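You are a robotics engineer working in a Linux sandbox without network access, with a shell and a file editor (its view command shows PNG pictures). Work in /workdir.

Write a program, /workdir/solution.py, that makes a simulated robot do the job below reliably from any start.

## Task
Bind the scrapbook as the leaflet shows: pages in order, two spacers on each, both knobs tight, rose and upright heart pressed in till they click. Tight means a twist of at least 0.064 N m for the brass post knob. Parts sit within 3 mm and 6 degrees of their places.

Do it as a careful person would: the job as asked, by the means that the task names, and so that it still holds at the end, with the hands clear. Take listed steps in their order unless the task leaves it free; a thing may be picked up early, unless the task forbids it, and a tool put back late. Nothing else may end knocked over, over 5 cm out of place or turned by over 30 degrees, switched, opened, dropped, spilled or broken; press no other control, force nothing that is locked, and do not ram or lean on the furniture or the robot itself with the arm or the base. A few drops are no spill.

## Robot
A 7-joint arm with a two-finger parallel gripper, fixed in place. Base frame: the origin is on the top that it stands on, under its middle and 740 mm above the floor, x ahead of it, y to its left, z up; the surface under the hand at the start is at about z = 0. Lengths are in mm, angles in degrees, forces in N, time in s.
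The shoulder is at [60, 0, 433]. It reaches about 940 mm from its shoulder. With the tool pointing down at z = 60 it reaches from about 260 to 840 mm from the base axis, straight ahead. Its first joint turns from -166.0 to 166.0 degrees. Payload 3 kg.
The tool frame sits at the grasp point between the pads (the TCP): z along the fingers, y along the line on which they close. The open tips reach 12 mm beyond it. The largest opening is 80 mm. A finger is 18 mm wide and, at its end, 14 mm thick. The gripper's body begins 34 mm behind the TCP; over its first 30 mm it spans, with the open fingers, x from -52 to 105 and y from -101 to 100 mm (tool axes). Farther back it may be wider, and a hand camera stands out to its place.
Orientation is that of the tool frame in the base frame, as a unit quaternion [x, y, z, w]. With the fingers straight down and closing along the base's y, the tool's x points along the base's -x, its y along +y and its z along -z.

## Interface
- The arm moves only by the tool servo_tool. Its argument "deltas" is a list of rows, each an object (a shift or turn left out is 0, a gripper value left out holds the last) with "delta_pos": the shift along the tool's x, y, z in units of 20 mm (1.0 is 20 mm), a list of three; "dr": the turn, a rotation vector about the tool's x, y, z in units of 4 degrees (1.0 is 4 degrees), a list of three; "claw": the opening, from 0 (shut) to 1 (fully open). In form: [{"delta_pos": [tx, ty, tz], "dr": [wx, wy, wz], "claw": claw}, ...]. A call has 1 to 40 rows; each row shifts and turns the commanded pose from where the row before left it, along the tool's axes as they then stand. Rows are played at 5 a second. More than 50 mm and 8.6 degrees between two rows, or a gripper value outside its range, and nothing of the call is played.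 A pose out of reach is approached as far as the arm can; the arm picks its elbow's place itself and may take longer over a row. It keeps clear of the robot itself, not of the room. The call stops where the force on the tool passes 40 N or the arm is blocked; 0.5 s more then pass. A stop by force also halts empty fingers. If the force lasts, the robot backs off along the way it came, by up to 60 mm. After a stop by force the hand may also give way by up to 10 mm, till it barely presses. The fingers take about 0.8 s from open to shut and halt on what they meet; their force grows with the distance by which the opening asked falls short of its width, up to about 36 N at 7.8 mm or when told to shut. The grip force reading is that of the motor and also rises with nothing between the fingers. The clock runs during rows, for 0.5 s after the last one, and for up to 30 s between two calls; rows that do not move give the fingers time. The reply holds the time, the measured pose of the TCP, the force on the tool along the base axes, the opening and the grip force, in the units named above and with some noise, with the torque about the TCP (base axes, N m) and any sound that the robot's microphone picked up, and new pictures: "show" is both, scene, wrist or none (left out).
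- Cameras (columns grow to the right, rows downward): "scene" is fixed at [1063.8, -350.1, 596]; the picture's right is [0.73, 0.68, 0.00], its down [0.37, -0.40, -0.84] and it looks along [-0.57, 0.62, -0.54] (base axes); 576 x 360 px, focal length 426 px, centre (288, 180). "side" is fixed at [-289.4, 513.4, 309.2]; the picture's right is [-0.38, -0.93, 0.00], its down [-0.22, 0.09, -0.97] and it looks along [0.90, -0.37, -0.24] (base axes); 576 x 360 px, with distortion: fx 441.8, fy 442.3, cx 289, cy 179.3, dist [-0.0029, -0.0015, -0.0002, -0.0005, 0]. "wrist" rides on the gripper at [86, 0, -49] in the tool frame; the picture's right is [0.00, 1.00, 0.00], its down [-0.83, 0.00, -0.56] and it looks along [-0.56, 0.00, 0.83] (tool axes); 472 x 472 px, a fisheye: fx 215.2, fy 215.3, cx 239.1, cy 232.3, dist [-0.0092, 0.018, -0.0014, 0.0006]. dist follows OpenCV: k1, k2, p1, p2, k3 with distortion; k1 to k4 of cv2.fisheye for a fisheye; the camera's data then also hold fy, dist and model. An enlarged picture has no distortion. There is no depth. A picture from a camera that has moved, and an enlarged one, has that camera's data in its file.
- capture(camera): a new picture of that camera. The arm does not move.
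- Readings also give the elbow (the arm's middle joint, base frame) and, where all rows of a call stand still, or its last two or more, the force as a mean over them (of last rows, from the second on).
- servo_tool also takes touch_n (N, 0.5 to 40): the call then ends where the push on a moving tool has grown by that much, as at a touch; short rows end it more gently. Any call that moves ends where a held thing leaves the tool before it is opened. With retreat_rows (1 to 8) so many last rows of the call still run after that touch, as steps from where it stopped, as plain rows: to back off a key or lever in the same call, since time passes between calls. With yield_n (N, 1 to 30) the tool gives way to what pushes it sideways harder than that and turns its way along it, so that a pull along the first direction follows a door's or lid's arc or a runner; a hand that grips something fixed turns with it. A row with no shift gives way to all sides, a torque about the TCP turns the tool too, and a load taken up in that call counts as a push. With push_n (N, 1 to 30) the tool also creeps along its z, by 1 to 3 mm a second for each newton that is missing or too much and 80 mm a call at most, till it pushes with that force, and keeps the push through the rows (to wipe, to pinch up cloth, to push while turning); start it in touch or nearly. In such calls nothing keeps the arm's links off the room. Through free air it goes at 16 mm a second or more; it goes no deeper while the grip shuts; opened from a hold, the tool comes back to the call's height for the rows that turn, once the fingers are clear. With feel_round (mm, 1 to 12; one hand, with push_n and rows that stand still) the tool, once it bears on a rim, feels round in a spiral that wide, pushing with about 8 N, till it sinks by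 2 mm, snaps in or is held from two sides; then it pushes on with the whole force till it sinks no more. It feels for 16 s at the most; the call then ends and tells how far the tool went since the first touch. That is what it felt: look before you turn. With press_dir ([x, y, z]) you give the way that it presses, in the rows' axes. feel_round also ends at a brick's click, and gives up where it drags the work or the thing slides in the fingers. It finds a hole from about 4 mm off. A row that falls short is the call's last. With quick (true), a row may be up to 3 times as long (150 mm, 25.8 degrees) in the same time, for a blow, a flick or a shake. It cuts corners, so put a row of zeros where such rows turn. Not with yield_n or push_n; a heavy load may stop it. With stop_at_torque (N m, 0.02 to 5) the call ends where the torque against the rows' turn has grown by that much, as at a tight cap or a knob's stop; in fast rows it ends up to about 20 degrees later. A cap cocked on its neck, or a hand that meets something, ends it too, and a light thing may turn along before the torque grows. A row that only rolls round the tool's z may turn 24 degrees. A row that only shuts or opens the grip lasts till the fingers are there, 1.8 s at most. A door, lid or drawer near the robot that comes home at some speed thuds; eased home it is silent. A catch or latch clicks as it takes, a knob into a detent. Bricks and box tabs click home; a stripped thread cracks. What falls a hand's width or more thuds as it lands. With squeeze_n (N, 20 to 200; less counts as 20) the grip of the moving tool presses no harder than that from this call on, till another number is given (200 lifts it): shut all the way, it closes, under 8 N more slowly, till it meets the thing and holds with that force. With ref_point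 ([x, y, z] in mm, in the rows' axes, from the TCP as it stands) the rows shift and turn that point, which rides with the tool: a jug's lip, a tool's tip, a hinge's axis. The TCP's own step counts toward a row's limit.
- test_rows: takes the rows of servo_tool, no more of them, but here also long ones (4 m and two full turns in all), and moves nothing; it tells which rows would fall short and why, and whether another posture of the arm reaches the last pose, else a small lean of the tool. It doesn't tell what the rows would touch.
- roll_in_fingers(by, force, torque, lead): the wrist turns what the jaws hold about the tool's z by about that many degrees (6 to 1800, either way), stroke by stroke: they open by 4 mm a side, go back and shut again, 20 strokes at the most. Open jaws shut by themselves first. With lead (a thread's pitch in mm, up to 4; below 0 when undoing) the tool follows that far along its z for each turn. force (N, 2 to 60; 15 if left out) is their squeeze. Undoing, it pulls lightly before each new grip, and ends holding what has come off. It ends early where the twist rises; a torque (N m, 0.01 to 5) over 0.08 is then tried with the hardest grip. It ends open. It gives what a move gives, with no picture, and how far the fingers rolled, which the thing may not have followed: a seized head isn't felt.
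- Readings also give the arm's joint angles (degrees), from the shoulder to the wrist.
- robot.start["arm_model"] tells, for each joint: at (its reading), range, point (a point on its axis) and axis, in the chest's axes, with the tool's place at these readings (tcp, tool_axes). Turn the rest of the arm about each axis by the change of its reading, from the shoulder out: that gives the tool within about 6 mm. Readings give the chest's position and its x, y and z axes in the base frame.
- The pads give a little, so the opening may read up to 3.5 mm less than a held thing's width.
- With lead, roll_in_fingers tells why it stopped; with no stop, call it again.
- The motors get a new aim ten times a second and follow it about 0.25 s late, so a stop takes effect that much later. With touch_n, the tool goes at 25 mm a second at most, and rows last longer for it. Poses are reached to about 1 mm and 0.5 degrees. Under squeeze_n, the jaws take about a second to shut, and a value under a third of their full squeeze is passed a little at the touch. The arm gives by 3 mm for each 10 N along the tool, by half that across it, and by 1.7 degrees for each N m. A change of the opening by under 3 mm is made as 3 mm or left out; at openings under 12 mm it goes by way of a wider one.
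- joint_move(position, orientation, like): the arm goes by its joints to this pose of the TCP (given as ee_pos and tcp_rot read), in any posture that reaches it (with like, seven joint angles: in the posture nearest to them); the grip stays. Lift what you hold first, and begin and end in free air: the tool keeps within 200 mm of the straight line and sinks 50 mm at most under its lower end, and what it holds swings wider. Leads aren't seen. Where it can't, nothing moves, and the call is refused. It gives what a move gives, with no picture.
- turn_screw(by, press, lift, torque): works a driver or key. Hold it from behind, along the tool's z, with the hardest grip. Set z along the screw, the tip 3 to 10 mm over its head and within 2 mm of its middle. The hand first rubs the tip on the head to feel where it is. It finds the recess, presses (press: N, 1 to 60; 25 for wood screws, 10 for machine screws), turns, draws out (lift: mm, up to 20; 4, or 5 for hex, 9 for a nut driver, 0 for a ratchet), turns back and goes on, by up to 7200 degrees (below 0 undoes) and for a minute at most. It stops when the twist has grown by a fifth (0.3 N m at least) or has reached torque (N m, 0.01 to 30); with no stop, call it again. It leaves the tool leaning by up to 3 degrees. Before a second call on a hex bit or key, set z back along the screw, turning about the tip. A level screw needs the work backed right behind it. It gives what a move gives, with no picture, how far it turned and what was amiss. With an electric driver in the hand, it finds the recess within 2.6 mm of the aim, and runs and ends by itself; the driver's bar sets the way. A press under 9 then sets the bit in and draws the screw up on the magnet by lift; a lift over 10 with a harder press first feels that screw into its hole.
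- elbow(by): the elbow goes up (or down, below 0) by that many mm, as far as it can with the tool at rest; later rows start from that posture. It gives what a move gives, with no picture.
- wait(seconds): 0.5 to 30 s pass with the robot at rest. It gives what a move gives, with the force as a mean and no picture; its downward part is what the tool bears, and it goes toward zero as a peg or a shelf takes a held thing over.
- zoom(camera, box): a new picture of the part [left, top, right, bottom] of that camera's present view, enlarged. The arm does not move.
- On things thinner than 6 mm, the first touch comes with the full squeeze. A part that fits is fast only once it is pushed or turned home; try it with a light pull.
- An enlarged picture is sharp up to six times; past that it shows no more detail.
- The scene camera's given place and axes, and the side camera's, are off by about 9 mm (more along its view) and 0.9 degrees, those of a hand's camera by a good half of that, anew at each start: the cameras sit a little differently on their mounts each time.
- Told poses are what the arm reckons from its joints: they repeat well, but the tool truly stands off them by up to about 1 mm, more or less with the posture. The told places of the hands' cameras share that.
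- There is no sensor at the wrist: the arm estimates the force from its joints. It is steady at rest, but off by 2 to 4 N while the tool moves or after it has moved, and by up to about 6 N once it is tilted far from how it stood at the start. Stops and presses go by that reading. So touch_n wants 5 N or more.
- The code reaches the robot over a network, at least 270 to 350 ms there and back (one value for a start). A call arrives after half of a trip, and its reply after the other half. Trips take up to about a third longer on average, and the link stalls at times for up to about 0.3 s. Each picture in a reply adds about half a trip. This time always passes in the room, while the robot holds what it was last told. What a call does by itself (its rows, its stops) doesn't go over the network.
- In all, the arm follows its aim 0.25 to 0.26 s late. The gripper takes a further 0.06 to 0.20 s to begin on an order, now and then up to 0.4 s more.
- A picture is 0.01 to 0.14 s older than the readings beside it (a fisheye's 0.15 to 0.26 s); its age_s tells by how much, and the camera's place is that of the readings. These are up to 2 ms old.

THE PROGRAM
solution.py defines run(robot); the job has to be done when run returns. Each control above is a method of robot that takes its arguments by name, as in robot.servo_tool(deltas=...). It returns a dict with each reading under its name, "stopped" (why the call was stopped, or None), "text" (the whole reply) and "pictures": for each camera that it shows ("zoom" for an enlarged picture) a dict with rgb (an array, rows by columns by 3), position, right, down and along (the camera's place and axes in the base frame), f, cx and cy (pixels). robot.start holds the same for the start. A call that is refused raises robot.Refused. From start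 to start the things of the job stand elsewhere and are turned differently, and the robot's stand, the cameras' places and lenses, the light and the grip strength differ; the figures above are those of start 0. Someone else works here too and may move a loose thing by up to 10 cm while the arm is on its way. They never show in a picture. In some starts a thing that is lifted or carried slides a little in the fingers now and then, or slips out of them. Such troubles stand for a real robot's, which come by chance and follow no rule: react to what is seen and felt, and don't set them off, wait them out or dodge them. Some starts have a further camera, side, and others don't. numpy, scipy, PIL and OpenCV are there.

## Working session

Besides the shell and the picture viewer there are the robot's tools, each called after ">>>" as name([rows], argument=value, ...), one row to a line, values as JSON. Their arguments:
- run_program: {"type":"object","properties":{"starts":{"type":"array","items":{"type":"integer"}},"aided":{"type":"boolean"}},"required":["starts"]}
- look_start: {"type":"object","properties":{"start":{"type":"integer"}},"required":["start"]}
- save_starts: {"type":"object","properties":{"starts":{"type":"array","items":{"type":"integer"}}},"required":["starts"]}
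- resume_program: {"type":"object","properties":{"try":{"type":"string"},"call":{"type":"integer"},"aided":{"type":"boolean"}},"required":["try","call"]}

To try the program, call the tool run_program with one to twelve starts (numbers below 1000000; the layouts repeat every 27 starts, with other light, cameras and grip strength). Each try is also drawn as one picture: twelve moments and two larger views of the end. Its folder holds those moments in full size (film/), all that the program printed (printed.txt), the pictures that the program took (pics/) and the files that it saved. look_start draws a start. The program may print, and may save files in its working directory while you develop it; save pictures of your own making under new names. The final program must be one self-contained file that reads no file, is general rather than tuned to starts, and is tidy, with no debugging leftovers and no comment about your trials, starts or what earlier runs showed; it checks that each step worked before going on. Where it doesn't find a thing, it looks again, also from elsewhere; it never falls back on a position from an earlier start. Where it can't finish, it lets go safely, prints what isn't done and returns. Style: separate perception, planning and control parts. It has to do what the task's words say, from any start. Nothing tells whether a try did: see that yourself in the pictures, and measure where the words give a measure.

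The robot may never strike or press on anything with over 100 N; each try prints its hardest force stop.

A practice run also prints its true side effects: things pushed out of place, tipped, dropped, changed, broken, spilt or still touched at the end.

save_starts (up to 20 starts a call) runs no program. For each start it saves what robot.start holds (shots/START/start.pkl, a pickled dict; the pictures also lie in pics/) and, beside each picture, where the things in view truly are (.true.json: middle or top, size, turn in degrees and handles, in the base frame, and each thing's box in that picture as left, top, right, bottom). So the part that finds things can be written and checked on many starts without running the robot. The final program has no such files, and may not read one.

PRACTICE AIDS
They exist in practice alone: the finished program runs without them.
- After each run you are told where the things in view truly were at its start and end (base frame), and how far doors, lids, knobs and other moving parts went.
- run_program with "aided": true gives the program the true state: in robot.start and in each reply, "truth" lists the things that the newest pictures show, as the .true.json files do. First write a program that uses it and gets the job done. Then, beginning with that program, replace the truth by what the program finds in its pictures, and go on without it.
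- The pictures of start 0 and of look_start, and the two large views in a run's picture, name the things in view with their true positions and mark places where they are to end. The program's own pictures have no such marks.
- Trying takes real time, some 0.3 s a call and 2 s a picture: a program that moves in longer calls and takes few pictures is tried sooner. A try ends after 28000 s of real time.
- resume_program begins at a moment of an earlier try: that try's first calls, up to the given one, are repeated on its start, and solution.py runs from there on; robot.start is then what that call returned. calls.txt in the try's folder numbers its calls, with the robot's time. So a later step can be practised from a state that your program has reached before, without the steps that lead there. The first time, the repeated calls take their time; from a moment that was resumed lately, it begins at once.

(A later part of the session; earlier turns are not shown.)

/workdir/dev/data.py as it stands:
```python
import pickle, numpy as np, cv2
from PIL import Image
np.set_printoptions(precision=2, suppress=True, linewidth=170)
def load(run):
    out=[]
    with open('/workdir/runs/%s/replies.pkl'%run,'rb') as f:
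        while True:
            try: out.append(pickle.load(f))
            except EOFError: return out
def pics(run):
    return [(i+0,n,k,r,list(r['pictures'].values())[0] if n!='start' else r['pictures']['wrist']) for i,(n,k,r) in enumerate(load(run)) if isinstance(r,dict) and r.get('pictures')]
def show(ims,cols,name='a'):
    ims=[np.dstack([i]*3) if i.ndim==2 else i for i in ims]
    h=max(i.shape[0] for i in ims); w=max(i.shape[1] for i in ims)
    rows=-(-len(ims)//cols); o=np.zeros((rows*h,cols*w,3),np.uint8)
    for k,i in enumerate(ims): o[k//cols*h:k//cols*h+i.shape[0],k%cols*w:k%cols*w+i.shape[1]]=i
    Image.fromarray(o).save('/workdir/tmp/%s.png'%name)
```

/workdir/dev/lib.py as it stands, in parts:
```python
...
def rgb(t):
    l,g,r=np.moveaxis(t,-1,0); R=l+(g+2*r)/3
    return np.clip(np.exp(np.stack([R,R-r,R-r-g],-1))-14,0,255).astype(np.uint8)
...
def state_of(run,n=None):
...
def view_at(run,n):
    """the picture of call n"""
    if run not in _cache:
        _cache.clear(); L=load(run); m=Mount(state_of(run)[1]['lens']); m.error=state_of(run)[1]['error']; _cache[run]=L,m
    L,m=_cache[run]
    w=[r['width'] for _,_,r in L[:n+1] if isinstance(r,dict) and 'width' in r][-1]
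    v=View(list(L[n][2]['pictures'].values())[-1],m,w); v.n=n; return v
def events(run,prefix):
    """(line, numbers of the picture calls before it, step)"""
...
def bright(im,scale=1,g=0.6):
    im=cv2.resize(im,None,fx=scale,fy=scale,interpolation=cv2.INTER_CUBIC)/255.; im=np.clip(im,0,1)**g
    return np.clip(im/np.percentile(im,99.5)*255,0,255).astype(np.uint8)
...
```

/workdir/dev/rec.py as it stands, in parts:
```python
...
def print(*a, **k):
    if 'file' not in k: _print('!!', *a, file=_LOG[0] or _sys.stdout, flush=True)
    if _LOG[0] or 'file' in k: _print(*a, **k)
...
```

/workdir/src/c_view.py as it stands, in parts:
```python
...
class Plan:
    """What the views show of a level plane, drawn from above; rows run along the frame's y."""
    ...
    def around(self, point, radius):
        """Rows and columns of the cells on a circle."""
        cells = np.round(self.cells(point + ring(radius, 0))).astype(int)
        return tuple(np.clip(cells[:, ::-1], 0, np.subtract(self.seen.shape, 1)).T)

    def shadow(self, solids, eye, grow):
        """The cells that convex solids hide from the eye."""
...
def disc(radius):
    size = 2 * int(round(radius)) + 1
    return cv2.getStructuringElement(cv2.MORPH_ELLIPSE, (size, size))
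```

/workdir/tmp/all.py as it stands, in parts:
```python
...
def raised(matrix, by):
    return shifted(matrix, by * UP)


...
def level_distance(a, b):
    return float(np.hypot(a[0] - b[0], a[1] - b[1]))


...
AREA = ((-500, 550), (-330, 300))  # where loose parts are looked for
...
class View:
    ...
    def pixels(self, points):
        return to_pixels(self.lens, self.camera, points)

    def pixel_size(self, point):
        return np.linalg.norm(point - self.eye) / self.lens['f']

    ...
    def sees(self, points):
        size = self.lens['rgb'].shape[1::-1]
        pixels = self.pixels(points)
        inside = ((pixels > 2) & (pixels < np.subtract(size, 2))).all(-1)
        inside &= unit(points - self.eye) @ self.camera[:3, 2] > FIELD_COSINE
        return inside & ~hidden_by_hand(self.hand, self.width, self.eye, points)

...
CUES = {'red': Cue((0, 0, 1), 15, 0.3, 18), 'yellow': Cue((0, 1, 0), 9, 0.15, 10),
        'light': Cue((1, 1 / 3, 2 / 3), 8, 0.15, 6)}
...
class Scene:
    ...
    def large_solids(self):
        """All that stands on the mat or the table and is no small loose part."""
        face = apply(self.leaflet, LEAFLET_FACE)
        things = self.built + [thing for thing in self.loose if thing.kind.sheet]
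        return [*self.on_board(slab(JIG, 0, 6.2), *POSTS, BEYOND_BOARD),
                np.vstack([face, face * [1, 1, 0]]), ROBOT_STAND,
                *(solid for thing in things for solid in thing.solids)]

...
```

```bash
cd /workdir; sed -n 2018,2066p runs/030_start181/log.txt | cut -c1-330; echo ...; sed -n 2185,2240p runs/030_start181/log.txt | cut -c1-230
```

```text
  #1522 w4249 test_rows deltas=4 every row is in reach
  #1523 w4250 go deltas=5 t2767.8 ; [289.8, 267.2, 74.5] ; F[-0.9, 1.5, 0.8] ; mean force: [-0.91, 1.36, 0.8] ; w79.5 ; q[48.8, 28.6, -4.6, 156.8, -22.7, -5.8, 32.4]
  #1524 w4252 zoom box=[158, 175, 321, 337] 2.51 times; it has an f, cx and cy of its own
< recognise heart [290.3, 266.4, 19.1] t179.9 y-102.9 (4.3s)
< is_there True heart [290.3, 266.4, 19.1] t179.9 y-102.9 [0.62, 0.84] 
  #1525 w4262 test_rows deltas=19 every row is in reach
< choose_pick cost 27.5 w24 part at [6.12, 0.0, 5.53] z-axis [25.0, 0.0] grasp [287.1, 267.1, 26.7] h-13 p-25 tw309 drop [235.0, 370.6, 25.7] h-0 p54 tw271 (1.3s)
  #1526 w4262 test_rows deltas=18 every row is in reach
  #1527 w4265 go deltas=19 t2779.5 ; [285.6, 265.9, 64.3] ; F[-0.5, 0.2, 0.6] ; mean force: [-0.35, -0.17, 0.24] ; w31.4 ; q[23.9, 51.1, 11.5, 115.1, -163.9, -32.6, 30.6]
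  #1528 w4267 zoom box=[171, 172, 300, 301] 3.42 times; it has an f, cx and cy of its own
  #1529 w4269 go deltas=4 touch_n=8 t2782.4 ; [287.1, 267.9, 39.1] ; F[-1.5, 4.0, 0.9] ; mean force: [-1.45, 3.99, 0.75] ; w31.4 ; q[24.6, 55.7, 10.8, 111.3, -163.7, -32.7, 29.5]
  #1530 w4270 go deltas=2 touch_n=8 t2783.7 ; [288.6, 267.5, 39.0] ; F[-1.0, 4.0, -1.5] ; w31.4 ; q[24.8, 55.6, 10.5, 111.3, -163.6, -32.5, 29.7]
  #1531 w4271 go deltas=2 touch_n=8 t2785.1 ; [287.8, 268.0, 39.0] ; F[-1.5, 3.2, 0.2] ; w31.4 ; q[24.9, 55.6, 10.5, 111.4, -163.5, -32.5, 29.8]
  #1532 w4272 go deltas=2 touch_n=8 t2786.6 ; [287.4, 267.2, 39.0] ; F[-1.2, 3.0, 0.5] ; w31.4 ; q[24.8, 55.5, 10.5, 111.6, -163.5, -32.3, 29.7]
  #1533 w4273 go deltas=6 touch_n=8 t2788.6 ; [288.3, 267.2, 27.7] ; F[-1.1, 1.1, -0.5] ; w31.4 ; q[24.8, 57.8, 10.2, 109.6, -163.5, -32.8, 28.9]
  #1534 w4274 go deltas=2 touch_n=8 t2789.8 ; [288.2, 268.1, 26.8] ; F[-1.4, 1.6, -1.1] ; w31.4 ; q[25.5, 57.7, 9.9, 109.6, -163.4, -32.5, 29.3]
  #1535 w4277 go deltas=2 squeeze_n=200 t2791.4 ; [288.1, 268.1, 26.7] ; F[-1.3, 1.7, -1.0] ; mean force: [-1.31, 1.71, -0.99] ; w23.3 ; q[25.5, 57.7, 9.9, 109.6, -163.4, -32.5, 29.3]
  #1536 w4279 go deltas=5 t2793.0 ; [286.8, 267.2, 55.0] ; F[-0.7, 1.9, 0.0] ; w23.3 ; q[25.1, 52.8, 10.2, 113.5, -162.6, -33.1, 29.0] ; out of reach, approached as far as the arm can: row 4 (row 4: joint 5, 6 at its end (1 is at the shoulder); short by 8.0 mm and 1.0 degrees)
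  #1537 w4280 zoom box=[180, 249, 295, 364] 3.39 times; it has an f, cx and cy of its own
< measure_hold part at [5.69, -0.0, 5.47] z-axis [24.8, -0.5] 0.87 (expected part at [5.76, 0.03, 5.54] z-axis [25.1, -0.3]) turn 0.7 
> put_down 
  #1538 w4281 test_rows deltas=11 would fall short: row 9, 10 (row 9: the arm would meet the robot's body; short by 12.0 mm and 8.0 degrees; another posture of the arm reaches the last pose)
  #1539 w4281 test_rows deltas=12 would fall short: row 9, 10, 11 (row 9: joint 5, 6 at its end (1 is at the shoulder); short by 6.0 mm and 3.0 degrees; another posture of the arm reaches the last pose)
  #1540 w4282 test_rows deltas=13 would fall short: row 8, 9, 10, 11, 12 (row 8: joint 5, 6 at its end (1 is at the shoulder); short by 4.0 mm and 3.0 degrees; another posture of the arm reaches the last pose)
!! heart: there is no free spot for the heart
> recover 
  #1541 w4283 go deltas=5 t2796.3 ; [284.7, 266.6, 72.8] ; F[-1.8, 2.8, -2.2] ; w23.3 ; q[24.7, 49.6, 10.5, 116.1, -161.8, -33.2, 28.9] ; out of reach, approached as far as the arm can: row 4 (row 4: joint 5, 6 at its end (1 is at the shoulder); short by 12.0 mm and 1.0 degrees)
> put_down 
  #1542 w4284 test_rows deltas=11 would fall short: row 9, 10 (row 9: the arm would meet the robot's body; short by 12.0 mm and 8.0 degrees; another posture of the arm reaches the last pose)
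  #1543 w4284 test_rows deltas=12 would fall short: row 10, 11 (row 10: joint 5, 6 at its end (1 is at the shoulder); short by 13.0 mm and 8.0 degrees; another posture of the arm reaches the last pose)
!! heart: there is no free spot for the heart
> recover 
  #1544 w4286 go deltas=5 t2798.8 ; [282.8, 266.2, 90.9] ; F[0.1, 1.4, -0.5] ; w23.3 ; q[23.7, 46.4, 12.2, 118.3, -163.5, -33.3, 31.2] ; out of reach, approached as far as the arm can: row 4 (row 4: joint 5, 6 at its end (1 is at the shoulder); short by 12.0 mm and 1.0 degrees)
> put_down 
  #1545 w4287 test_rows deltas=11 would fall short: row 9, 10 (row 9: the arm would meet the robot's body; short by 12.0 mm and 8.0 degrees; another posture of the arm reaches the last pose)
  #1546 w4287 test_rows deltas=11 would fall short: row 9, 10 (row 9: joint 5, 6 at its end (1 is at the shoulder); short by 11.0 mm and 7.0 degrees; another posture of the arm reaches the last pose)
!! heart: there is no free spot for the heart
> recover 
  #1547 w4288 go deltas=5 t2801.0 ; [281.6, 265.1, 99.7] ; F[-2.6, 2.2, -0.9] ; w23.3 ; q[23.2, 44.7, 12.6, 119.7, -163.2, -33.2, 30.8] ; out of reach, approached as far as the arm can: row 3 (row 3: joint 5, 6 at its end (1 is at the shoulder); short by 10.0 mm and 0.0 degrees)
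> put_down 
  #1548 w4289 test_rows deltas=11 would fall short: row 9, 10 (row 9: the arm would meet the robot's body; short by 12.0 mm and 8.0 degrees; another posture of the arm reaches the last pose)
!! heart: there is no free spot for the heart
> recover 
  #1549 w4290 go deltas=5 t2802.8 ; [280.7, 265.0, 108.4] ; F[-2.2, 2.8, -0.8] ; w23.3 ; q[23.2, 42.7, 12.6, 121.2, -162.7, -32.9, 31.1] ; out of reach, approached as far as the arm can: row 3 (row 3: joint 5, 6 at its end (1 is at the shoulder); short by 10.0 mm and 0.0 degrees)
> put_down 
  #1550 w4291 test_rows deltas=11 would fall short: row 9, 10 (row 9: the arm would meet the robot's body; short by 13.0 mm and 8.0 degrees; another posture of the arm reaches the last pose)
!! heart: there is no free spot for the heart
> recover 
  #1551 w4292 go deltas=5 t2804.7 ; [279.5, 264.5, 116.9] ; F[-2.7, 2.7, -1.8] ; w23.3 ; q[22.7, 41.1, 13.0, 122.5, -162.3, -32.8, 30.7] ; out of reach, approached as far as the arm can: row 3 (row 3: joint 5, 6 at its end (1 is at the shoulder); short by 11.0 mm and 0.0 degrees)
...
< is_there True heart [308.3, 370.8, 17.6] t41.5 y-90.7 [0.82, 0.63] 
  #1632 w4533 test_rows deltas=24 every row is in reach
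< choose_pick cost 2.7 w24 part at [-0.53, -0.0, 12.23] z-axis [-7.0, -0.0] grasp [314.8, 370.8, 28.0] h179 p34 tw135 drop [532.6, 262.6, 89.7] h-91 p-7 tw243 
  #1633 w4534 test_rows deltas=27 every row is in reach
  #1634 w4538 go deltas=28 t2965.6 ; [314.6, 370.8, 67.0] ; F[-1.0, 1.7, -0.4] ; w31.8 ; q[32.7, 40.1, 14.7, 124.6, 21.8, 42.9, 27.2] ; stops so far: 1
  #1635 w4539 zoom box=[187, 245, 290, 348] 3.98 times; it has an f, cx and cy of its own
  #1636 w4540 go deltas=4 touch_n=8 t2968.5 ; [314.5, 370.9, 38.8] ; F[-1.9, 1.9, -1.1] ; mean force: [-1.74, 1.94, -1.05] ; w31.8 ; q[33.1, 44.5, 14.3, 122.5, 21.6, 40.7, 26.4] ; stops so far: 1
  #1637 w4541 go deltas=2 touch_n=8 t2969.8 ; [314.1, 371.1, 39.2] ; F[-2.1, 3.4, -0.8] ; w31.8 ; q[32.7, 44.6, 14.5, 122.4, 21.8, 41.0, 26.0] ; stops so far: 1
  #1638 w4542 go deltas=6 touch_n=8 t2971.8 ; [313.9, 370.7, 28.1] ; F[-2.8, 1.3, 0.9] ; w31.8 ; q[32.9, 46.4, 14.4, 121.6, 21.7, 40.1, 25.7] ; stops so far: 1
  #1639 w4544 go deltas=2 squeeze_n=200 t2973.4 ; [313.9, 370.7, 28.1] ; F[-2.8, 1.3, 0.8] ; mean force: [-2.83, 1.33, 0.81] ; w23.7 ; q[32.9, 46.4, 14.4, 121.6, 21.7, 40.1, 25.7] ; stops so far: 1
  #1640 w4546 go deltas=6 t2975.4 ; [313.8, 370.3, 64.3] ; F[-0.9, 0.8, 0.6] ; w23.7 ; q[32.2, 40.7, 15.0, 124.5, 21.9, 42.8, 26.7] ; stops so far: 1
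  #1641 w4547 zoom box=[184, 265, 292, 373] 3.46 times; it has an f, cx and cy of its own
< measure_hold part at [-0.82, 0.0, 12.16] z-axis [-6.6, -0.1] 0.83 (expected part at [-0.89, 0.01, 12.44] z-axis [-6.8, -0.0]) turn 0.6 
  #1642 w4548 test_rows deltas=14 every row is in reach
  #1643 w4549 test_rows deltas=17 every row is in reach
  #1644 w4553 go deltas=18 t2981.1 ; [531.9, 262.5, 105.8] ; F[-1.1, 2.0, 2.6] ; w23.7 ; q[6.0, 36.6, 18.8, 127.7, -19.8, 15.4, -48.6] ; stops so far: 1
  #1645 w4554 zoom box=[107, 122, 367, 382] 1.28 times; it has an f, cx and cy of its own
< sight_cover [0.3, -0.1, 53.7] t0.0 y-0.7 0.71 
  #1646 w4555 zoom box=[183, 265, 292, 373] 3.45 times; it has an f, cx and cy of its own
< measure_hold part at [-0.77, 0.07, 12.11] z-axis [-7.0, 0.1] 0.89 (expected part at [-0.82, 0.0, 12.16] z-axis [-6.6, -0.1]) turn 0.9 
  #1647 w4556 test_rows deltas=2 every row is in reach
> insert [532.8, 262.5, 89.7] h-91 p-7 tw243
  #1648 w4558 go deltas=3 touch_n=8 t2983.9 ; [532.1, 262.8, 98.7] ; F[-3.5, 2.1, 2.0] ; mean force: [-3.28, 1.65, 1.71] ; w23.7 ; q[5.3, 37.9, 19.2, 127.1, -20.0, 15.0, -49.8] ; stops so far: 1
  #1649 w4559 go deltas=2 touch_n=8 t2985.1 ; [532.9, 262.0, 99.7] ; F[-4.2, 1.7, 0.9] ; w23.7 ; q[5.1, 37.7, 19.3, 127.1, -19.9, 15.1, -50.0] ; stops so far: 1
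  #1650 w4560 go deltas=2 touch_n=8 t2986.3 ; [531.8, 262.7, 99.8] ; F[-3.2, 0.5, 0.7] ; w23.7 ; q[5.2, 37.7, 19.2, 127.2, -19.9, 15.1, -49.9] ; stops so far: 1
  #1651 w4561 go deltas=2 touch_n=8 t2987.6 ; [532.7, 262.4, 99.2] ; F[-3.0, 0.5, 1.1] ; w23.7 ; q[5.2, 37.8, 19.2, 127.1, -20.0, 15.1, -49.9] ; stops so far: 1
  #1652 w4563 go deltas=2 touch_n=8 t2988.8 ; [532.7, 262.4, 99.2] ; F[-2.9, 0.5, 1.1] ; w23.7 ; q[5.2, 37.8, 19.2, 127.1, -20.0, 15.1, -49.9] ; stops so far: 1
  #1653 w4570 go deltas=9 touch_n=5 t2991.5 ; [532.4, 262.6, 91.1] ; F[-2.3, 0.9, 0.7] ; w23.7 ; q[5.8, 39.0, 18.5, 126.6, -20.4, 14.3, -49.6] ; stops so far: 1
< insert True depth 5.3 left 1.3 
  #1654 w4574 go deltas=2 t2992.9 ; [532.5, 262.7, 91.2] ; F[-2.9, 1.6, 0.5] ; mean force: [-2.76, 1.48, 0.57] ; w33.7 ; q[6.0, 38.9, 18.4, 126.3, -20.3, 15.1, -49.5] ; stops so far: 1
  #1655 w4575 go deltas=4 t2994.6 ; [532.4, 262.8, 116.6] ; F[-2.7, 1.0, -1.0] ; w33.7 ; q[4.0, 35.3, 20.8, 127.9, -19.0, 17.4, -50.3] ; stops so far: 1
  #1656 w4575 test_rows deltas=4 every row is in reach
  #1657 w4577 go deltas=5 t2996.9 ; [533.3, 343.4, 175.0] ; F[-1.4, -1.0, 1.5] ; mean force: [-1.6, -0.74, 1.21] ; w79.5 ; q[15.2, 31.5, 20.3, 118.5, -19.3, 33.4, -40.2] ; stops so far: 1
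  #1658 w4578 zoom box=[152, 37, 324, 208] 1.73 times; it has an f, cx and cy of its own
  #1659 w4579 test_rows deltas=4 every row is in reach
  #1660 w4580 go deltas=5 t2999.6 ; [532.0, 266.9, 134.0] ; F[-0.9, 2.1, -0.6] ; mean force: [-0.94, 1.88, -0.44] ; w79.5 ; q[10.1, 32.1, 17.2, 126.2, -22.0, 24.7, -44.3] ; stops so far: 1
  #1661 w4581 zoom box=[156, 176, 319, 338] 2.51 times; it has an f, cx and cy of its own
< find_on_seat [-0.2, -1.1, 2.1] t0.8 y-0.4 0.84 
< is_there True heart [532.5, 263.6, 78.7] t0.8 y-1.2 [0.88, 0.8] 
> press 
  #1662 w4582 test_rows deltas=2 every row is in reach
  #1663 w4583 go deltas=3 t3002.3 ; [531.7, 263.5, 123.3] ; F[-1.8, 0.8, -1.0] ; mean force: [-1.82, 0.85, -0.56] ; w0.0 ; q[10.4, 33.3, 16.3, 126.1, -22.8, 23.6, -44.0] ; stops so far: 1
  #1664 w4588 go deltas=13 touch_n=5 t3005.1 ; [532.3, 263.8, 98.4] ; F[-1.4, 1.6, 1.3] ; w0.0 ; q[11.9, 37.1, 14.4, 124.4, -24.4, 21.4, -42.8] ; stops so far: 1 ; stopped in row 8: the force on the tool changed by as much as was 
  #1665 w4610 go deltas=8 push_n=12 press_dir=[-0.0, -0.0, 1.0] t3007.6 ; [532.9, 264.2, 98.0] ; F[-2.3, -0.2, 12.1] ; mean force: [-2.41, -0.32, 11.12] ; w0.0 ; q[12.1, 37.2, 14.2, 124.4, -24.5, 21.1, -42.7] ; stops so far: 1
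  #1666 w4632 go deltas=8 push_n=17 press_dir=[-0.0, 0.0, 1.0] t3010.0 ; [533.2, 264.6, 96.7] ; F[-5.4, -0.5, 17.4] ; mean force: [-5.24, -0.55, 16.3] ; w0.0 ; q[12.2, 37.4, 14.2, 124.2, -24.6, 21.2, -42.8] ; heard: snap ; stops s
  #1667 w4641 go deltas=4 t3011.7 ; [531.6, 263.6, 114.9] ; F[-2.5, 0.5, 0.1] ; w0.0 ; q[10.9, 34.6, 15.7, 125.6, -23.5, 22.8, -43.6] ; stops so far: 1
!! Stopped: too many tries. Not done: heart, rose.
  #1668 w4643 go deltas=5 t3013.5 ; [532.0, 263.6, 145.0] ; F[-1.5, 0.5, -0.2] ; w0.0 ; q[8.9, 30.3, 18.1, 127.0, -21.3, 25.8, -45.1] ; stops so far: 1
  #1669 w4644 go deltas=7 t3015.8 ; [532.4, 263.8, 219.3] ; F[-0.3, 2.1, 0.3] ; w0.0 ; q[4.8, 20.3, 23.7, 128.8, -14.6, 33.7, -49.9] ; stops so far: 1
END
```

```bash
cd /workdir; grep -n "^!!\|STAGED\|========\|take_stock\|choose_pick\|is_there True\|parallax" runs/030_start142/log.txt | tail -75 | cut -c1-220; cat runs/030_start142/printed.txt | tail -30 | cut -c1-200; ls runs/030_start142
```

```text
910:< is_there True spacer [564.2, 275.7, 15.2] t0.0 y-3.4 [0.74, 0.7] 
912:< choose_pick cost 0.8 w16 part at [0.0, -0.0, 9.2] z-axis [0.0, -0.0] grasp [564.2, 275.7, 24.4] h-168 p0 tw163 drop [421.9, 271.7, 59.7] h-165 p0 tw158 
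946:> do ======== lower spacer on the yellow page (call 748)
954:< is_there True spacer [355.3, 210.0, 15.3] t0.0 y32.6 [0.74, 0.71] 
956:< choose_pick cost 0.7 w16 part at [0.0, -0.0, 9.2] z-axis [0.0, -0.0] grasp [355.3, 210.0, 24.5] h-162 p-0 tw162 drop [422.0, 215.7, 59.7] h-165 p0 tw164 
984:> do ======== blue page (call 777)
993:< choose_pick cost 4.5 w66 part at [58.57, -0.0, -2.51] z-axis [-20.0, 0.0] grasp [778.5, 359.4, 29.1] h-156 p-20 tw177 drop [477.9, 243.8, 72.2] h-180 p-20 tw145 
1010:STAGED DROP blue page [59.2, 21.0, 75.3] t0.3 y4.7
1014:!! blue page: staged drop
1036:< take_stock leaflet [48.9, 216.9, -10.3] t0.6 y-0.0 front cover [483, 370, 19] t0; spacer [328, 287, 17] 2.1; knob [564, 326, 21] 1.1; knob [613, 402, 21] 2.6; knob [598, 139, 10] 2.5 (9.1s)
1078:< choose_pick cost 0.3 w66 part at [-60.0, -0.0, 15.6] z-axis [0.0, -0.0] grasp [602.4, 285.0, 49.4] h4 p-18 tw342 drop [482.0, 243.8, 70.1] h0 p0 tw330 
1109:> do ======== upper spacer on the blue page (call 877)
1117:< is_there True spacer [328.4, 286.9, 15.6] t0.0 y28.9 [0.72, 0.7] 
1119:< choose_pick cost 0.8 w16 part at [0.0, -0.0, 9.2] z-axis [0.0, -0.0] grasp [328.4, 286.9, 24.8] h14 p-0 tw327 drop [421.9, 271.7, 70.1] h0 p0 tw323 
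1130:!! upper spacer on the blue page: the fingers met something on their way to the spacer
1146:< take_stock leaflet [48.4, 217.1, -11.0] t0.1 y0.1 front cover [482, 371, 19] t1; knob [611, 405, 21] 2.7; rose [598, 326, 29] 2.6; knob [598, 261, 21] 2.8; spacer [329, 286, 17] 2.1; knob [597, 139, 10] 2.7 (5.3s)
1161:< is_there True spacer [328.2, 286.7, 15.6] t0.0 y148.8 [0.68, 0.76] 
1163:< choose_pick cost 0.9 w16 part at [0.0, -0.0, 9.2] z-axis [0.0, -0.0] grasp [328.2, 286.7, 24.8] h-61 p-0 tw252 drop [421.9, 271.7, 70.1] h-75 p0 tw248 
1193:> do ======== lower spacer on the blue page (call 944)
1194:!! lower spacer on the blue page: no spacer was found
1216:< take_stock leaflet [49.1, 217.1, -10.9] t0.2 y-0.0 front cover [483, 370, 20] t0; rose [599, 324, 29] 2.6; knob [599, 259, 21] 2.8; knob [613, 402, 21] 2.6; knob [596, 139, 10] 2.5 (10.0s)
1226:< spot_by_parallax [] 
1227:< spot_by_parallax [] 
1237:< spot_by_parallax [] 
1238:< spot_by_parallax [] 
1258:!! lower spacer on the blue page: no spacer was found
1271:< take_stock leaflet [47.4, 216.5, -10.8] t0.4 y0.2 front cover [482, 371, 19] t1; knob [612, 403, 21] 2.7; rose [599, 326, 29] 2.6; knob [599, 261, 21] 2.6; knob [597, 139, 10] 2.7 (4.0s)
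1281:< spot_by_parallax [] 
1282:< spot_by_parallax [] 
1292:< spot_by_parallax [] 
1293:< spot_by_parallax [] 
1313:!! lower spacer on the blue page: no spacer was found
1335:< take_stock leaflet [47.5, 216.4, -10.6] t0.6 y0.2 front cover [483, 370, 20] t0; rose [599, 324, 29] 2.6; knob [599, 260, 21] 2.8; knob [613, 402, 21] 2.6; knob [596, 139, 10] 2.5 (6.8s)
1345:< spot_by_parallax [] 
1346:< spot_by_parallax [] 
1356:< spot_by_parallax [] 
1357:< spot_by_parallax [] 
1377:!! lower spacer on the blue page: no spacer was found
1390:< take_stock leaflet [47.6, 216.1, -10.6] t0.6 y0.2 front cover [482, 371, 19] t0; knob [612, 405, 21] 2.7; rose [599, 326, 29] 2.6; knob [599, 261, 21] 2.7; knob [597, 139, 10] 2.7 (5.2s)
1400:< spot_by_parallax [] 
1401:< spot_by_parallax [] 
1411:< spot_by_parallax [] 
1412:< spot_by_parallax [] 
1432:!! lower spacer on the blue page: no spacer was found
1454:< take_stock leaflet [47.6, 216.5, -10.5] t0.7 y0.2 front cover [483, 370, 20] t0; rose [599, 324, 29] 2.6; knob [599, 260, 21] 2.8; knob [613, 402, 21] 2.6; knob [596, 139, 10] 2.5 (9.8s)
1464:< spot_by_parallax [] 
1465:< spot_by_parallax [] 
1475:< spot_by_parallax [] 
1476:< spot_by_parallax [] 
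1496:!! lower spacer on the blue page: no spacer was found
1509:< take_stock leaflet [47.6, 216.3, -10.5] t0.6 y0.2 front cover [482, 371, 19] t0; knob [612, 405, 21] 2.7; rose [599, 326, 29] 2.6; knob [599, 261, 21] 2.8; knob [597, 139, 10] 2.7 (5.8s)
1519:< spot_by_parallax [] 
1520:< spot_by_parallax [] 
1530:< spot_by_parallax [] 
1531:< spot_by_parallax [] 
1551:!! lower spacer on the blue page: no spacer was found
1573:< take_stock leaflet [47.7, 216.5, -10.3] t0.7 y0.2 front cover [483, 371, 20] t0; rose [598, 324, 29] 2.6; knob [599, 260, 21] 2.8; knob [613, 404, 21] 2.6; knob [598, 139, 10] 2.5 (8.9s)
1583:< spot_by_parallax [] 
1584:< spot_by_parallax [] 
1594:< spot_by_parallax [] 
1595:< spot_by_parallax [] 
1615:!! lower spacer on the blue page: no spacer was found
1628:< take_stock leaflet [47.6, 216.1, -10.5] t0.6 y0.2 front cover [482, 371, 18] t0; knob [612, 405, 21] 2.7; rose [599, 326, 29] 2.6; knob [599, 261, 21] 2.7; knob [597, 139, 10] 2.7 (6.2s)
1638:< spot_by_parallax [] 
1639:< spot_by_parallax [] 
1649:< spot_by_parallax [] 
1650:< spot_by_parallax [] 
1670:!! lower spacer on the blue page: no spacer was found
1692:< take_stock leaflet [47.6, 216.4, -10.3] t0.7 y0.2 front cover [483, 370, 20] t0; rose [598, 324, 29] 2.6; knob [599, 260, 21] 2.8; knob [613, 403, 21] 2.6; knob [596, 139, 10] 2.5 (6.1s)
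1702:< spot_by_parallax [] 
1703:< spot_by_parallax [] 
1713:< spot_by_parallax [] 
1714:< spot_by_parallax [] 
1734:!! lower spacer on the blue page: no spacer was found
1735:!! Stopped: too many tries. Not done: lower spacer on the blue page, front cover, upper knob, lower knob, heart, rose.
pink page: staged drop
pink page: the robot refused a call (row 1 steps farther than a row can; nothing moved)
pink page: a place is out of reach
lower spacer on the pink page: staged drop
green page: staged drop
yellow page: staged drop
yellow page: no yellow page was found
upper spacer on the yellow page: staged drop
blue page: staged drop
upper spacer on the blue page: the fingers met something on their way to the spacer
lower spacer on the blue page: no spacer was found
lower spacer on the blue page: no spacer was found
lower spacer on the blue page: no spacer was found
lower spacer on the blue page: no spacer was found
lower spacer on the blue page: no spacer was found
lower spacer on the blue page: no spacer was found
lower spacer on the blue page: no spacer was found
lower spacer on the blue page: no spacer was found
lower spacer on the blue page: no spacer was found
lower spacer on the blue page: no spacer was found
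Stopped: too many tries. Not done: lower spacer on the blue page, front cover, upper knob, lower knob, heart, rose.
calls.txt
film
film.png
log.txt
pics
printed.txt
replies.pkl
solution.py
state_189.pkl
state_220.pkl
state_341.pkl
state_40.pkl
state_431.pkl
state_465.pkl
state_496.pkl
state_640.pkl
state_748.pkl
state_777.pkl
state_877.pkl
state_944.pkl
```

```bash
cd /workdir; grep -n "^!!\|STAGED\|========\|take_stock\|measure_book" runs/030_start142/log.txt | head -42 | cut -c1-420; sed -n 1117,1132p runs/030_start142/log.txt | cut -c1-260
```

```text
24:< measure_book False [418.8, 245.8, 11.0] t0.0 y2.1 mount [-1.94  3.51  3.82] [ 0.53  1.48 -1.56] (1.4s)
48:< measure_book True [422.3, 244.5, 11.3] t0.0 y0.0 mount [-0.8   6.17  5.54] [0.3  0.11 0.03] (1.4s)
49:> do ======== pink page (call 40)
60:< take_stock leaflet [48.3, 216.1, -10.9] t0.1 y0.0 pink page [161, 354, 18] t0; green page [798, 199, 18] t1; yellow page [221, 232, 18] t0; blue page [783, 361, 18] t0; front cover [483, 370, 20] t0; spacer [286, 331, 17] 1.9; spacer [377, 247, 17] 1.9; knob [599, 259, 21] 2.5; rose [599, 323, 29] 2.5; spacer [331, 285, 17] 1.8; spacer [565, 274, 17] 2.1; spacer [358, 212, 17] 2.2; knob [597, 139, 10] 2.7; space
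87:STAGED DROP pink page [-23.5, 4.2, 76.1] t0.3 y15.8
91:!! pink page: staged drop
113:< take_stock leaflet [48.5, 216.5, -10.7] t0.3 y-0.0 green page [797, 199, 18] t1; yellow page [221, 232, 18] t1; blue page [783, 361, 18] t0; front cover [483, 371, 20] t0; rose [599, 324, 29] 2.6; spacer [358, 212, 17] 2.2; spacer [430, 311, 17] 1.0; spacer [378, 247, 17] 2.2; spacer [330, 286, 17] 2.2; knob [599, 259, 21] 2.8; spacer [382, 409, 17] 2.1; knob [612, 403, 21] 2.6; spacer [564, 275, 17] 2.1; space
151:!! pink page: the robot refused a call (row 1 steps farther than a row can; nothing moved)
158:!! pink page: a place is out of reach
180:< take_stock leaflet [48.3, 216.3, -10.5] t0.5 y-0.0 pink page [441, 294, 60] t46; green page [798, 199, 17] t0; yellow page [221, 232, 18] t0; blue page [783, 361, 17] t0; front cover [483, 370, 20] t0; rose [599, 324, 29] 2.6; spacer [358, 212, 17] 2.2; spacer [378, 247, 17] 2.3; spacer [330, 286, 17] 2.2; knob [599, 259, 21] 2.9; spacer [382, 409, 17] 2.2; knob [612, 403, 21] 2.6; spacer [564, 275, 17] 2.1; sp
236:> do ======== upper spacer on the pink page (call 189)
276:> do ======== lower spacer on the pink page (call 220)
301:STAGED DROP spacer [-35.5, 88.3, 80.0] t0.6 y16.9
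305:!! lower spacer on the pink page: staged drop
318:< take_stock leaflet [48.4, 215.7, -10.5] t0.5 y0.1 green page [798, 199, 17] t1; yellow page [221, 232, 18] t0; blue page [783, 361, 17] t0; front cover [483, 370, 20] t0; spacer [286, 331, 17] 2.1; knob [599, 259, 21] 2.6; rose [599, 324, 29] 2.5; spacer [331, 285, 17] 2.1; spacer [565, 274, 17] 2.1; spacer [358, 212, 17] 2.2; spacer [358, 385, 17] 2.1; knob [597, 139, 10] 2.7; knob [613, 402, 21] 2.5; spacer [
431:> do ======== green page (call 341)
455:STAGED DROP green page [62.2, 9.4, 76.6] t0.2 y-7.2
459:!! green page: staged drop
481:< take_stock leaflet [48.5, 216.1, -10.4] t0.6 y0.1 green page [602, 242, 31] t12; yellow page [221, 232, 18] t1; blue page [783, 361, 18] t0; front cover [483, 371, 20] t0; spacer [358, 212, 17] 2.2; rose [599, 324, 29] 2.6; spacer [329, 286, 17] 2.0; spacer [355, 385, 17] 2.2; knob [612, 403, 21] 2.6; spacer [287, 332, 17] 2.3; knob [596, 140, 10] 2.5 (10.5s)
544:> do ======== upper spacer on the green page (call 431)
587:> do ======== lower spacer on the green page (call 465)
627:> do ======== yellow page (call 496)
651:STAGED DROP yellow page [-71.1, 13.8, 99.1] t0.2 y0.1
655:!! yellow page: staged drop
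668:< take_stock leaflet [48.3, 216.3, -10.5] t0.5 y0.0 yellow page [768, 336, 20] t4; blue page [783, 361, 18] t0; front cover [482, 371, 18] t0; knob [612, 404, 21] 2.7; rose [598, 325, 29] 2.6; spacer [564, 274, 17] 2.2; knob [599, 262, 21] 2.6; spacer [331, 285, 17] 2.2; spacer [356, 207, 17] 1.6; knob [597, 139, 10] 2.7; spacer [352, 286, 17] 1.7; knob [357, 268, 21] 2.2 (7.3s)
695:!! yellow page: no yellow page was found
717:< take_stock leaflet [49.1, 216.8, -10.4] t0.6 y-0.0 blue page [783, 361, 18] t0; front cover [482, 370, 20] t1; rose [599, 324, 29] 2.6; spacer [357, 208, 17] 2.0; knob [377, 259, 21] 1.1; spacer [331, 285, 17] 2.3; knob [599, 259, 21] 2.9; knob [384, 280, 21] 1.6; knob [613, 402, 21] 2.6; spacer [563, 274, 17] 2.2; knob [374, 244, 21] 1.6; knob [598, 139, 10] 2.5 (10.3s)
808:> do ======== upper spacer on the yellow page (call 640)
831:STAGED DROP spacer [-62.2, 40.1, 79.5] t0.3 y83.1
835:!! upper spacer on the yellow page: staged drop
848:< take_stock leaflet [49.2, 216.8, -10.4] t0.6 y-0.1 blue page [783, 361, 18] t0; front cover [482, 371, 19] t1; knob [613, 405, 21] 2.7; rose [599, 326, 29] 2.6; spacer [564, 275, 17] 2.1; knob [598, 261, 21] 2.7; spacer [329, 286, 17] 1.9; spacer [356, 208, 17] 2.1; knob [597, 139, 10] 2.7 (7.3s)
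946:> do ======== lower spacer on the yellow page (call 748)
984:> do ======== blue page (call 777)
1010:STAGED DROP blue page [59.2, 21.0, 75.3] t0.3 y4.7
1014:!! blue page: staged drop
1036:< take_stock leaflet [48.9, 216.9, -10.3] t0.6 y-0.0 front cover [483, 370, 19] t0; spacer [328, 287, 17] 2.1; knob [564, 326, 21] 1.1; knob [613, 402, 21] 2.6; knob [598, 139, 10] 2.5 (9.1s)
1109:> do ======== upper spacer on the blue page (call 877)
1130:!! upper spacer on the blue page: the fingers met something on their way to the spacer
1146:< take_stock leaflet [48.4, 217.1, -11.0] t0.1 y0.1 front cover [482, 371, 19] t1; knob [611, 405, 21] 2.7; rose [598, 326, 29] 2.6; knob [598, 261, 21] 2.8; spacer [329, 286, 17] 2.1; knob [597, 139, 10] 2.7 (5.3s)
1193:> do ======== lower spacer on the blue page (call 944)
1194:!! lower spacer on the blue page: no spacer was found
1216:< take_stock leaflet [49.1, 217.1, -10.9] t0.2 y-0.0 front cover [483, 370, 20] t0; rose [599, 324, 29] 2.6; knob [599, 259, 21] 2.8; knob [613, 402, 21] 2.6; knob [596, 139, 10] 2.5 (10.0s)
< is_there True spacer [328.4, 286.9, 15.6] t0.0 y28.9 [0.72, 0.7] 
  #884 w1938 test_rows deltas=8 every row is in reach
< choose_pick cost 0.8 w16 part at [0.0, -0.0, 9.2] z-axis [0.0, -0.0] grasp [328.4, 286.9, 24.8] h14 p-0 tw327 drop [421.9, 271.7, 70.1] h0 p0 tw323 
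  #885 w1938 test_rows deltas=3 every row is in reach
  #886 w1939 go deltas=4 t1368.7 ; [328.5, 287.7, 64.7] ; F[1.2, 0.9, 0.3] ; mean force: [1.05, 0.78, 0.2] ; w23.6 ; q[-86.1, -40.3, 148.1, 141.3, 82.4, 20.4, -207.0]
  #887 w1940 zoom box=[181, 191, 302, 311] 3.61 times; it has an f, cx and cy of its own
  #888 w1942 go deltas=4 touch_n=8 t1371.5 ; [328.4, 288.2, 37.3] ; F[2.3, -0.8, 1.0] ; mean force: [2.22, -0.55, 0.96] ; w23.6 ; q[-102.5, -41.1, 163.7, 138.4, 80.5, 10.9, -209.1]
  #889 w1943 go deltas=2 touch_n=8 t1372.9 ; [328.1, 287.3, 37.2] ; F[2.0, 0.7, -0.4] ; w23.6 ; q[-102.6, -41.0, 163.8, 138.5, 80.8, 10.8, -209.4]
  #890 w1944 go deltas=6 touch_n=8 t1374.8 ; [329.0, 288.3, 28.8] ; F[0.5, 0.4, -1.3] ; w23.6 ; q[-102.6, -42.7, 163.9, 137.2, 80.8, 11.0, -209.1] ; out of reach, approached as far as the arm can: row 5 (row 5: joint 3, 7 at its end (1 is at the shoulder); sho
  #891 w1945 go deltas=2 touch_n=8 t1376.2 ; [328.7, 288.4, 26.8] ; F[0.0, 0.5, -0.9] ; w23.6 ; q[-102.8, -43.1, 164.1, 136.9, 81.3, 10.9, -209.5]
  #892 w1946 go deltas=2 touch_n=8 t1377.2 ; [328.7, 288.4, 26.8] ; F[-0.1, 0.5, -1.0] ; w23.6 ; q[-102.8, -43.1, 164.1, 136.9, 81.3, 10.9, -209.5] ; out of reach, approached as far as the arm can: row 1 (row 1: joint 3, 7 at its end (1 is at the shoulder); sh
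  #893 w1947 go deltas=2 touch_n=8 t1378.6 ; [327.8, 288.6, 25.9] ; F[0.6, 0.8, -0.4] ; w23.6 ; q[-102.8, -43.2, 164.3, 136.8, 81.6, 10.8, -209.7]
  #894 w1948 go deltas=2 touch_n=8 t1379.6 ; [327.8, 288.6, 25.9] ; F[0.6, 0.8, -0.2] ; w23.6 ; q[-102.8, -43.2, 164.3, 136.8, 81.6, 10.8, -209.7] ; out of reach, approached as far as the arm can: row 1 (row 1: joint 3, 7 at its end (1 is at the shoulder); sho
!! upper spacer on the blue page: the fingers met something on their way to the spacer
> recover 
  #895 w1949 go deltas=5 t1381.4 ; [328.1, 289.2, 55.4] ; F[0.7, 0.6, -2.0] ; w23.6 ; q[-92.7, -39.8, 154.5, 140.5, 79.2, 16.3, -205.5]
```

```bash
cd /workdir; cat > dev/u50.py <<'E'
from lib import *
run='030_start142'
S,d=state_of(run)
ev=events(run,'< take_stock')
P=np.array([261,149,9.])
ims=[]
for line,ns,step in ev[-3:-1]:
    for n in ns[-6:]:
        v=view_at(run,n)
        if v.lens['rgb'].shape[0]!=472 or not v.sees(P[None])[0]: continue
        u,w=v.pixels(P[None])[0]
        im=v.lens['rgb'].copy()
        cv2.circle(im,(int(u),int(w)),16,(0,255,255),1)
        cv2.putText(im,'%d px %.2f'%(n,v.pixel_size(P)),(3,14),0,.45,(255,255,0))
        ims.append(bright(im))
        print(n,np.round(v.eye),u,w)
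show(ims[:6],3)
E
cd dev; python u50.py
```

```text
1233 [162. 340. 264.] 163.50667924044882 27.664816868952016
1236 [320. 223. 265.] 290.35146382240873 101.93475576672378
1239 [462. 129. 265.] 384.3730464706746 185.93362477935048
1285 [229. 284. 324.] 218.5839712102656 73.40532288743202
1288 [593. 414. 267.] 219.0486275614955 268.01507680826063
1291 [704. 248. 324.] 450.54031152133155 138.47782872022157
```

View /workdir/tmp/a.png

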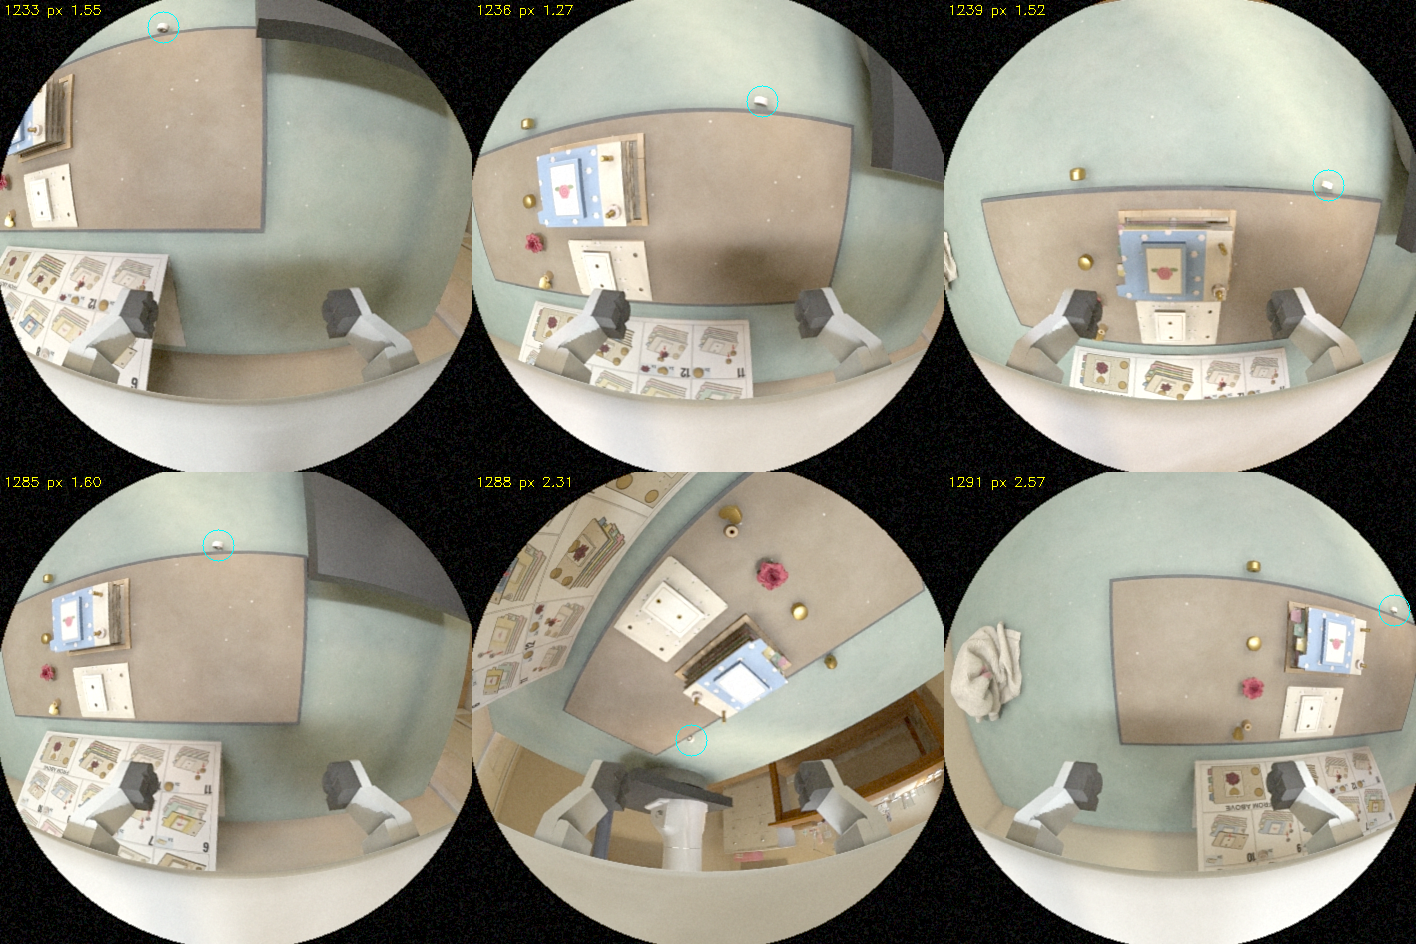

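```bash
cd /workdir; cat > dev/u51.py <<'E'
from lib import *
import lib
run='030_start142'
S,d=state_of(run)
P=np.array([261,149,9.])
ims=[]
for n in (1233,1236,1239,1285):
    v=view_at(run,n)
    plan=Plan([v], raised(S.book,4), *AREA, 1.5)
    solids,stands,eye=S.large_solids(),S.stands(),v.eye
    hidden = plan.shadow(solids, eye, 2.5) | ~plan.seen
    behind_stands = plan.shadow(stands, eye, 1.5)
    for cue, (blend, radius, threshold, _) in CUES.items():
        if cue!='light': continue
        tone = plan.tones @ np.float32(blend)
        free = np.float32(~hidden & ~behind_stands if cue == 'light' else ~hidden)
        total, share = (cv2.GaussianBlur(layer, (0, 0), 14 / plan.step) for layer in (tone * free, free))
        tone = np.where(free, tone, total / (share + 1e-6)).astype(np.float32)
        tone = cv2.GaussianBlur(tone, (0, 0), 1 / plan.step)
        tone = cv2.morphologyEx(tone, cv2.MORPH_CLOSE, disc(6 / plan.step))  # fills holes and dark seams
        rise = cv2.morphologyEx(tone, cv2.MORPH_TOPHAT, disc(1.7 * radius / plan.step)) * free
        kernel = np.float32(disc(radius / plan.step))
        strength = cv2.filter2D(np.minimum(rise, 3 * threshold), -1, kernel / kernel.sum())
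        strength = cv2.GaussianBlur(strength, (0, 0), 2 / plan.step) / threshold
        peaks = (strength > 0.4) & (strength == cv2.dilate(strength, disc(1.2 * radius / plan.step)))
        for row, column in np.argwhere(peaks):
            point = plan.point(column, row)
            inner, outer = (np.percentile(tone[plan.around(point, share * radius)], 70) for share in (0.7, 1.7))
            print(n,np.round(point),'%.2f'%strength[row,column],'%.2f'%((inner-outer)/threshold), '<<<' if level_distance(point,P)<15 else '')
        ims.append(np.dstack([np.clip(strength*120,0,255)]*3).astype(np.uint8)); ims.append(rgb(plan.tones))
show(ims,2)
E
cd dev; python u51.py; sed -n 1,153p ../src/c_view.py | grep -n "class Plan" -A48
```

```text
1233 [261. 149.  15.] 0.73 0.69 <<<
1233 [627. 406.  15.] 2.95 1.66 
1236 [599. 139.  15.] 1.11 0.87 
1236 [264. 147.  15.] 0.77 0.96 <<<
1236 [604. 259.  15.] 1.03 0.64 
1236 [625. 408.  15.] 2.15 2.49 
1239 [597. 141.  15.] 1.08 0.64 
1239 [267. 147.  15.] 1.11 1.46 <<<
1239 [411. 172.  15.] 0.43 0.25 
1239 [321. 175.  15.] 0.40 0.23 
1239 [601. 261.  15.] 1.34 1.55 
1239 [615. 426.  15.] 0.42 0.45 
1285 [597. 139.  15.] 1.02 0.54 
1285 [263. 147.  15.] 0.77 0.79 <<<
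1285 [604. 258.  15.] 1.07 0.55 
1285 [624. 406.  15.] 2.76 2.43 
111:class Plan:
112-    """What the views show of a level plane, drawn from above; rows run along the frame's y."""
113-
114-    def __init__(self, views, frame, x_range, y_range, step):
115-        self.frame, self.corner, self.step = frame, np.array([x_range[0], y_range[0]]), step
116-        xs, ys = np.meshgrid(np.arange(*x_range, step), np.arange(*y_range, step))
117-        self.points = apply(frame, np.dstack([xs, ys, np.zeros_like(xs)]))
118-        self.tones = np.zeros(self.points.shape, np.float32)
119-        weights = np.zeros(xs.shape, np.float32)
120-        for view in views:
121-            steep = unit(view.eye - self.points)[..., 2]
122-            weight = (view.sees(self.points) * np.maximum(steep, 0.05) ** 30).astype(np.float32)
123-            self.tones += view.tones_at(self.points) * weight[..., None]
124-            weights += weight
125-        self.seen = weights > 0
126-        self.tones[self.seen] /= weights[self.seen][:, None]
127-        if self.seen.any():
128-            self.tones[~self.seen] = np.median(self.tones[self.seen], axis=0)
129-
130-    def cells(self, points):
131-        return (apply(np.linalg.inv(self.frame), points)[..., :2] - self.corner) / self.step
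132-
133-    def point(self, column, row):
134-        return apply(self.frame, [*(self.corner + self.step * np.array([column, row])), 0])
135-
136-    def around(self, point, radius):
137-        """Rows and columns of the cells on a circle."""
138-        cells = np.round(self.cells(point + ring(radius, 0))).astype(int)
139-        return tuple(np.clip(cells[:, ::-1], 0, np.subtract(self.seen.shape, 1)).T)
140-
141-    def shadow(self, solids, eye, grow):
142-        """The cells that convex solids hide from the eye."""
143-        hidden = np.zeros(self.seen.shape, np.uint8)
144-        for solid in solids:
145-            drop = np.maximum(eye[2] - solid[:, 2:], 5)
146-            cast = eye + (solid - eye) * (eye[2] - self.frame[2, 3]) / drop
147-            cv2.fillConvexPoly(hidden, cv2.convexHull(np.int32(np.round(self.cells(cast)))), 1)
148-        return cv2.dilate(hidden, disc(grow / self.step)) > 0
149-
150-
151-def disc(radius):
152-    size = 2 * int(round(radius)) + 1
153-    return cv2.getStructuringElement(cv2.MORPH_ELLIPSE, (size, size))
```

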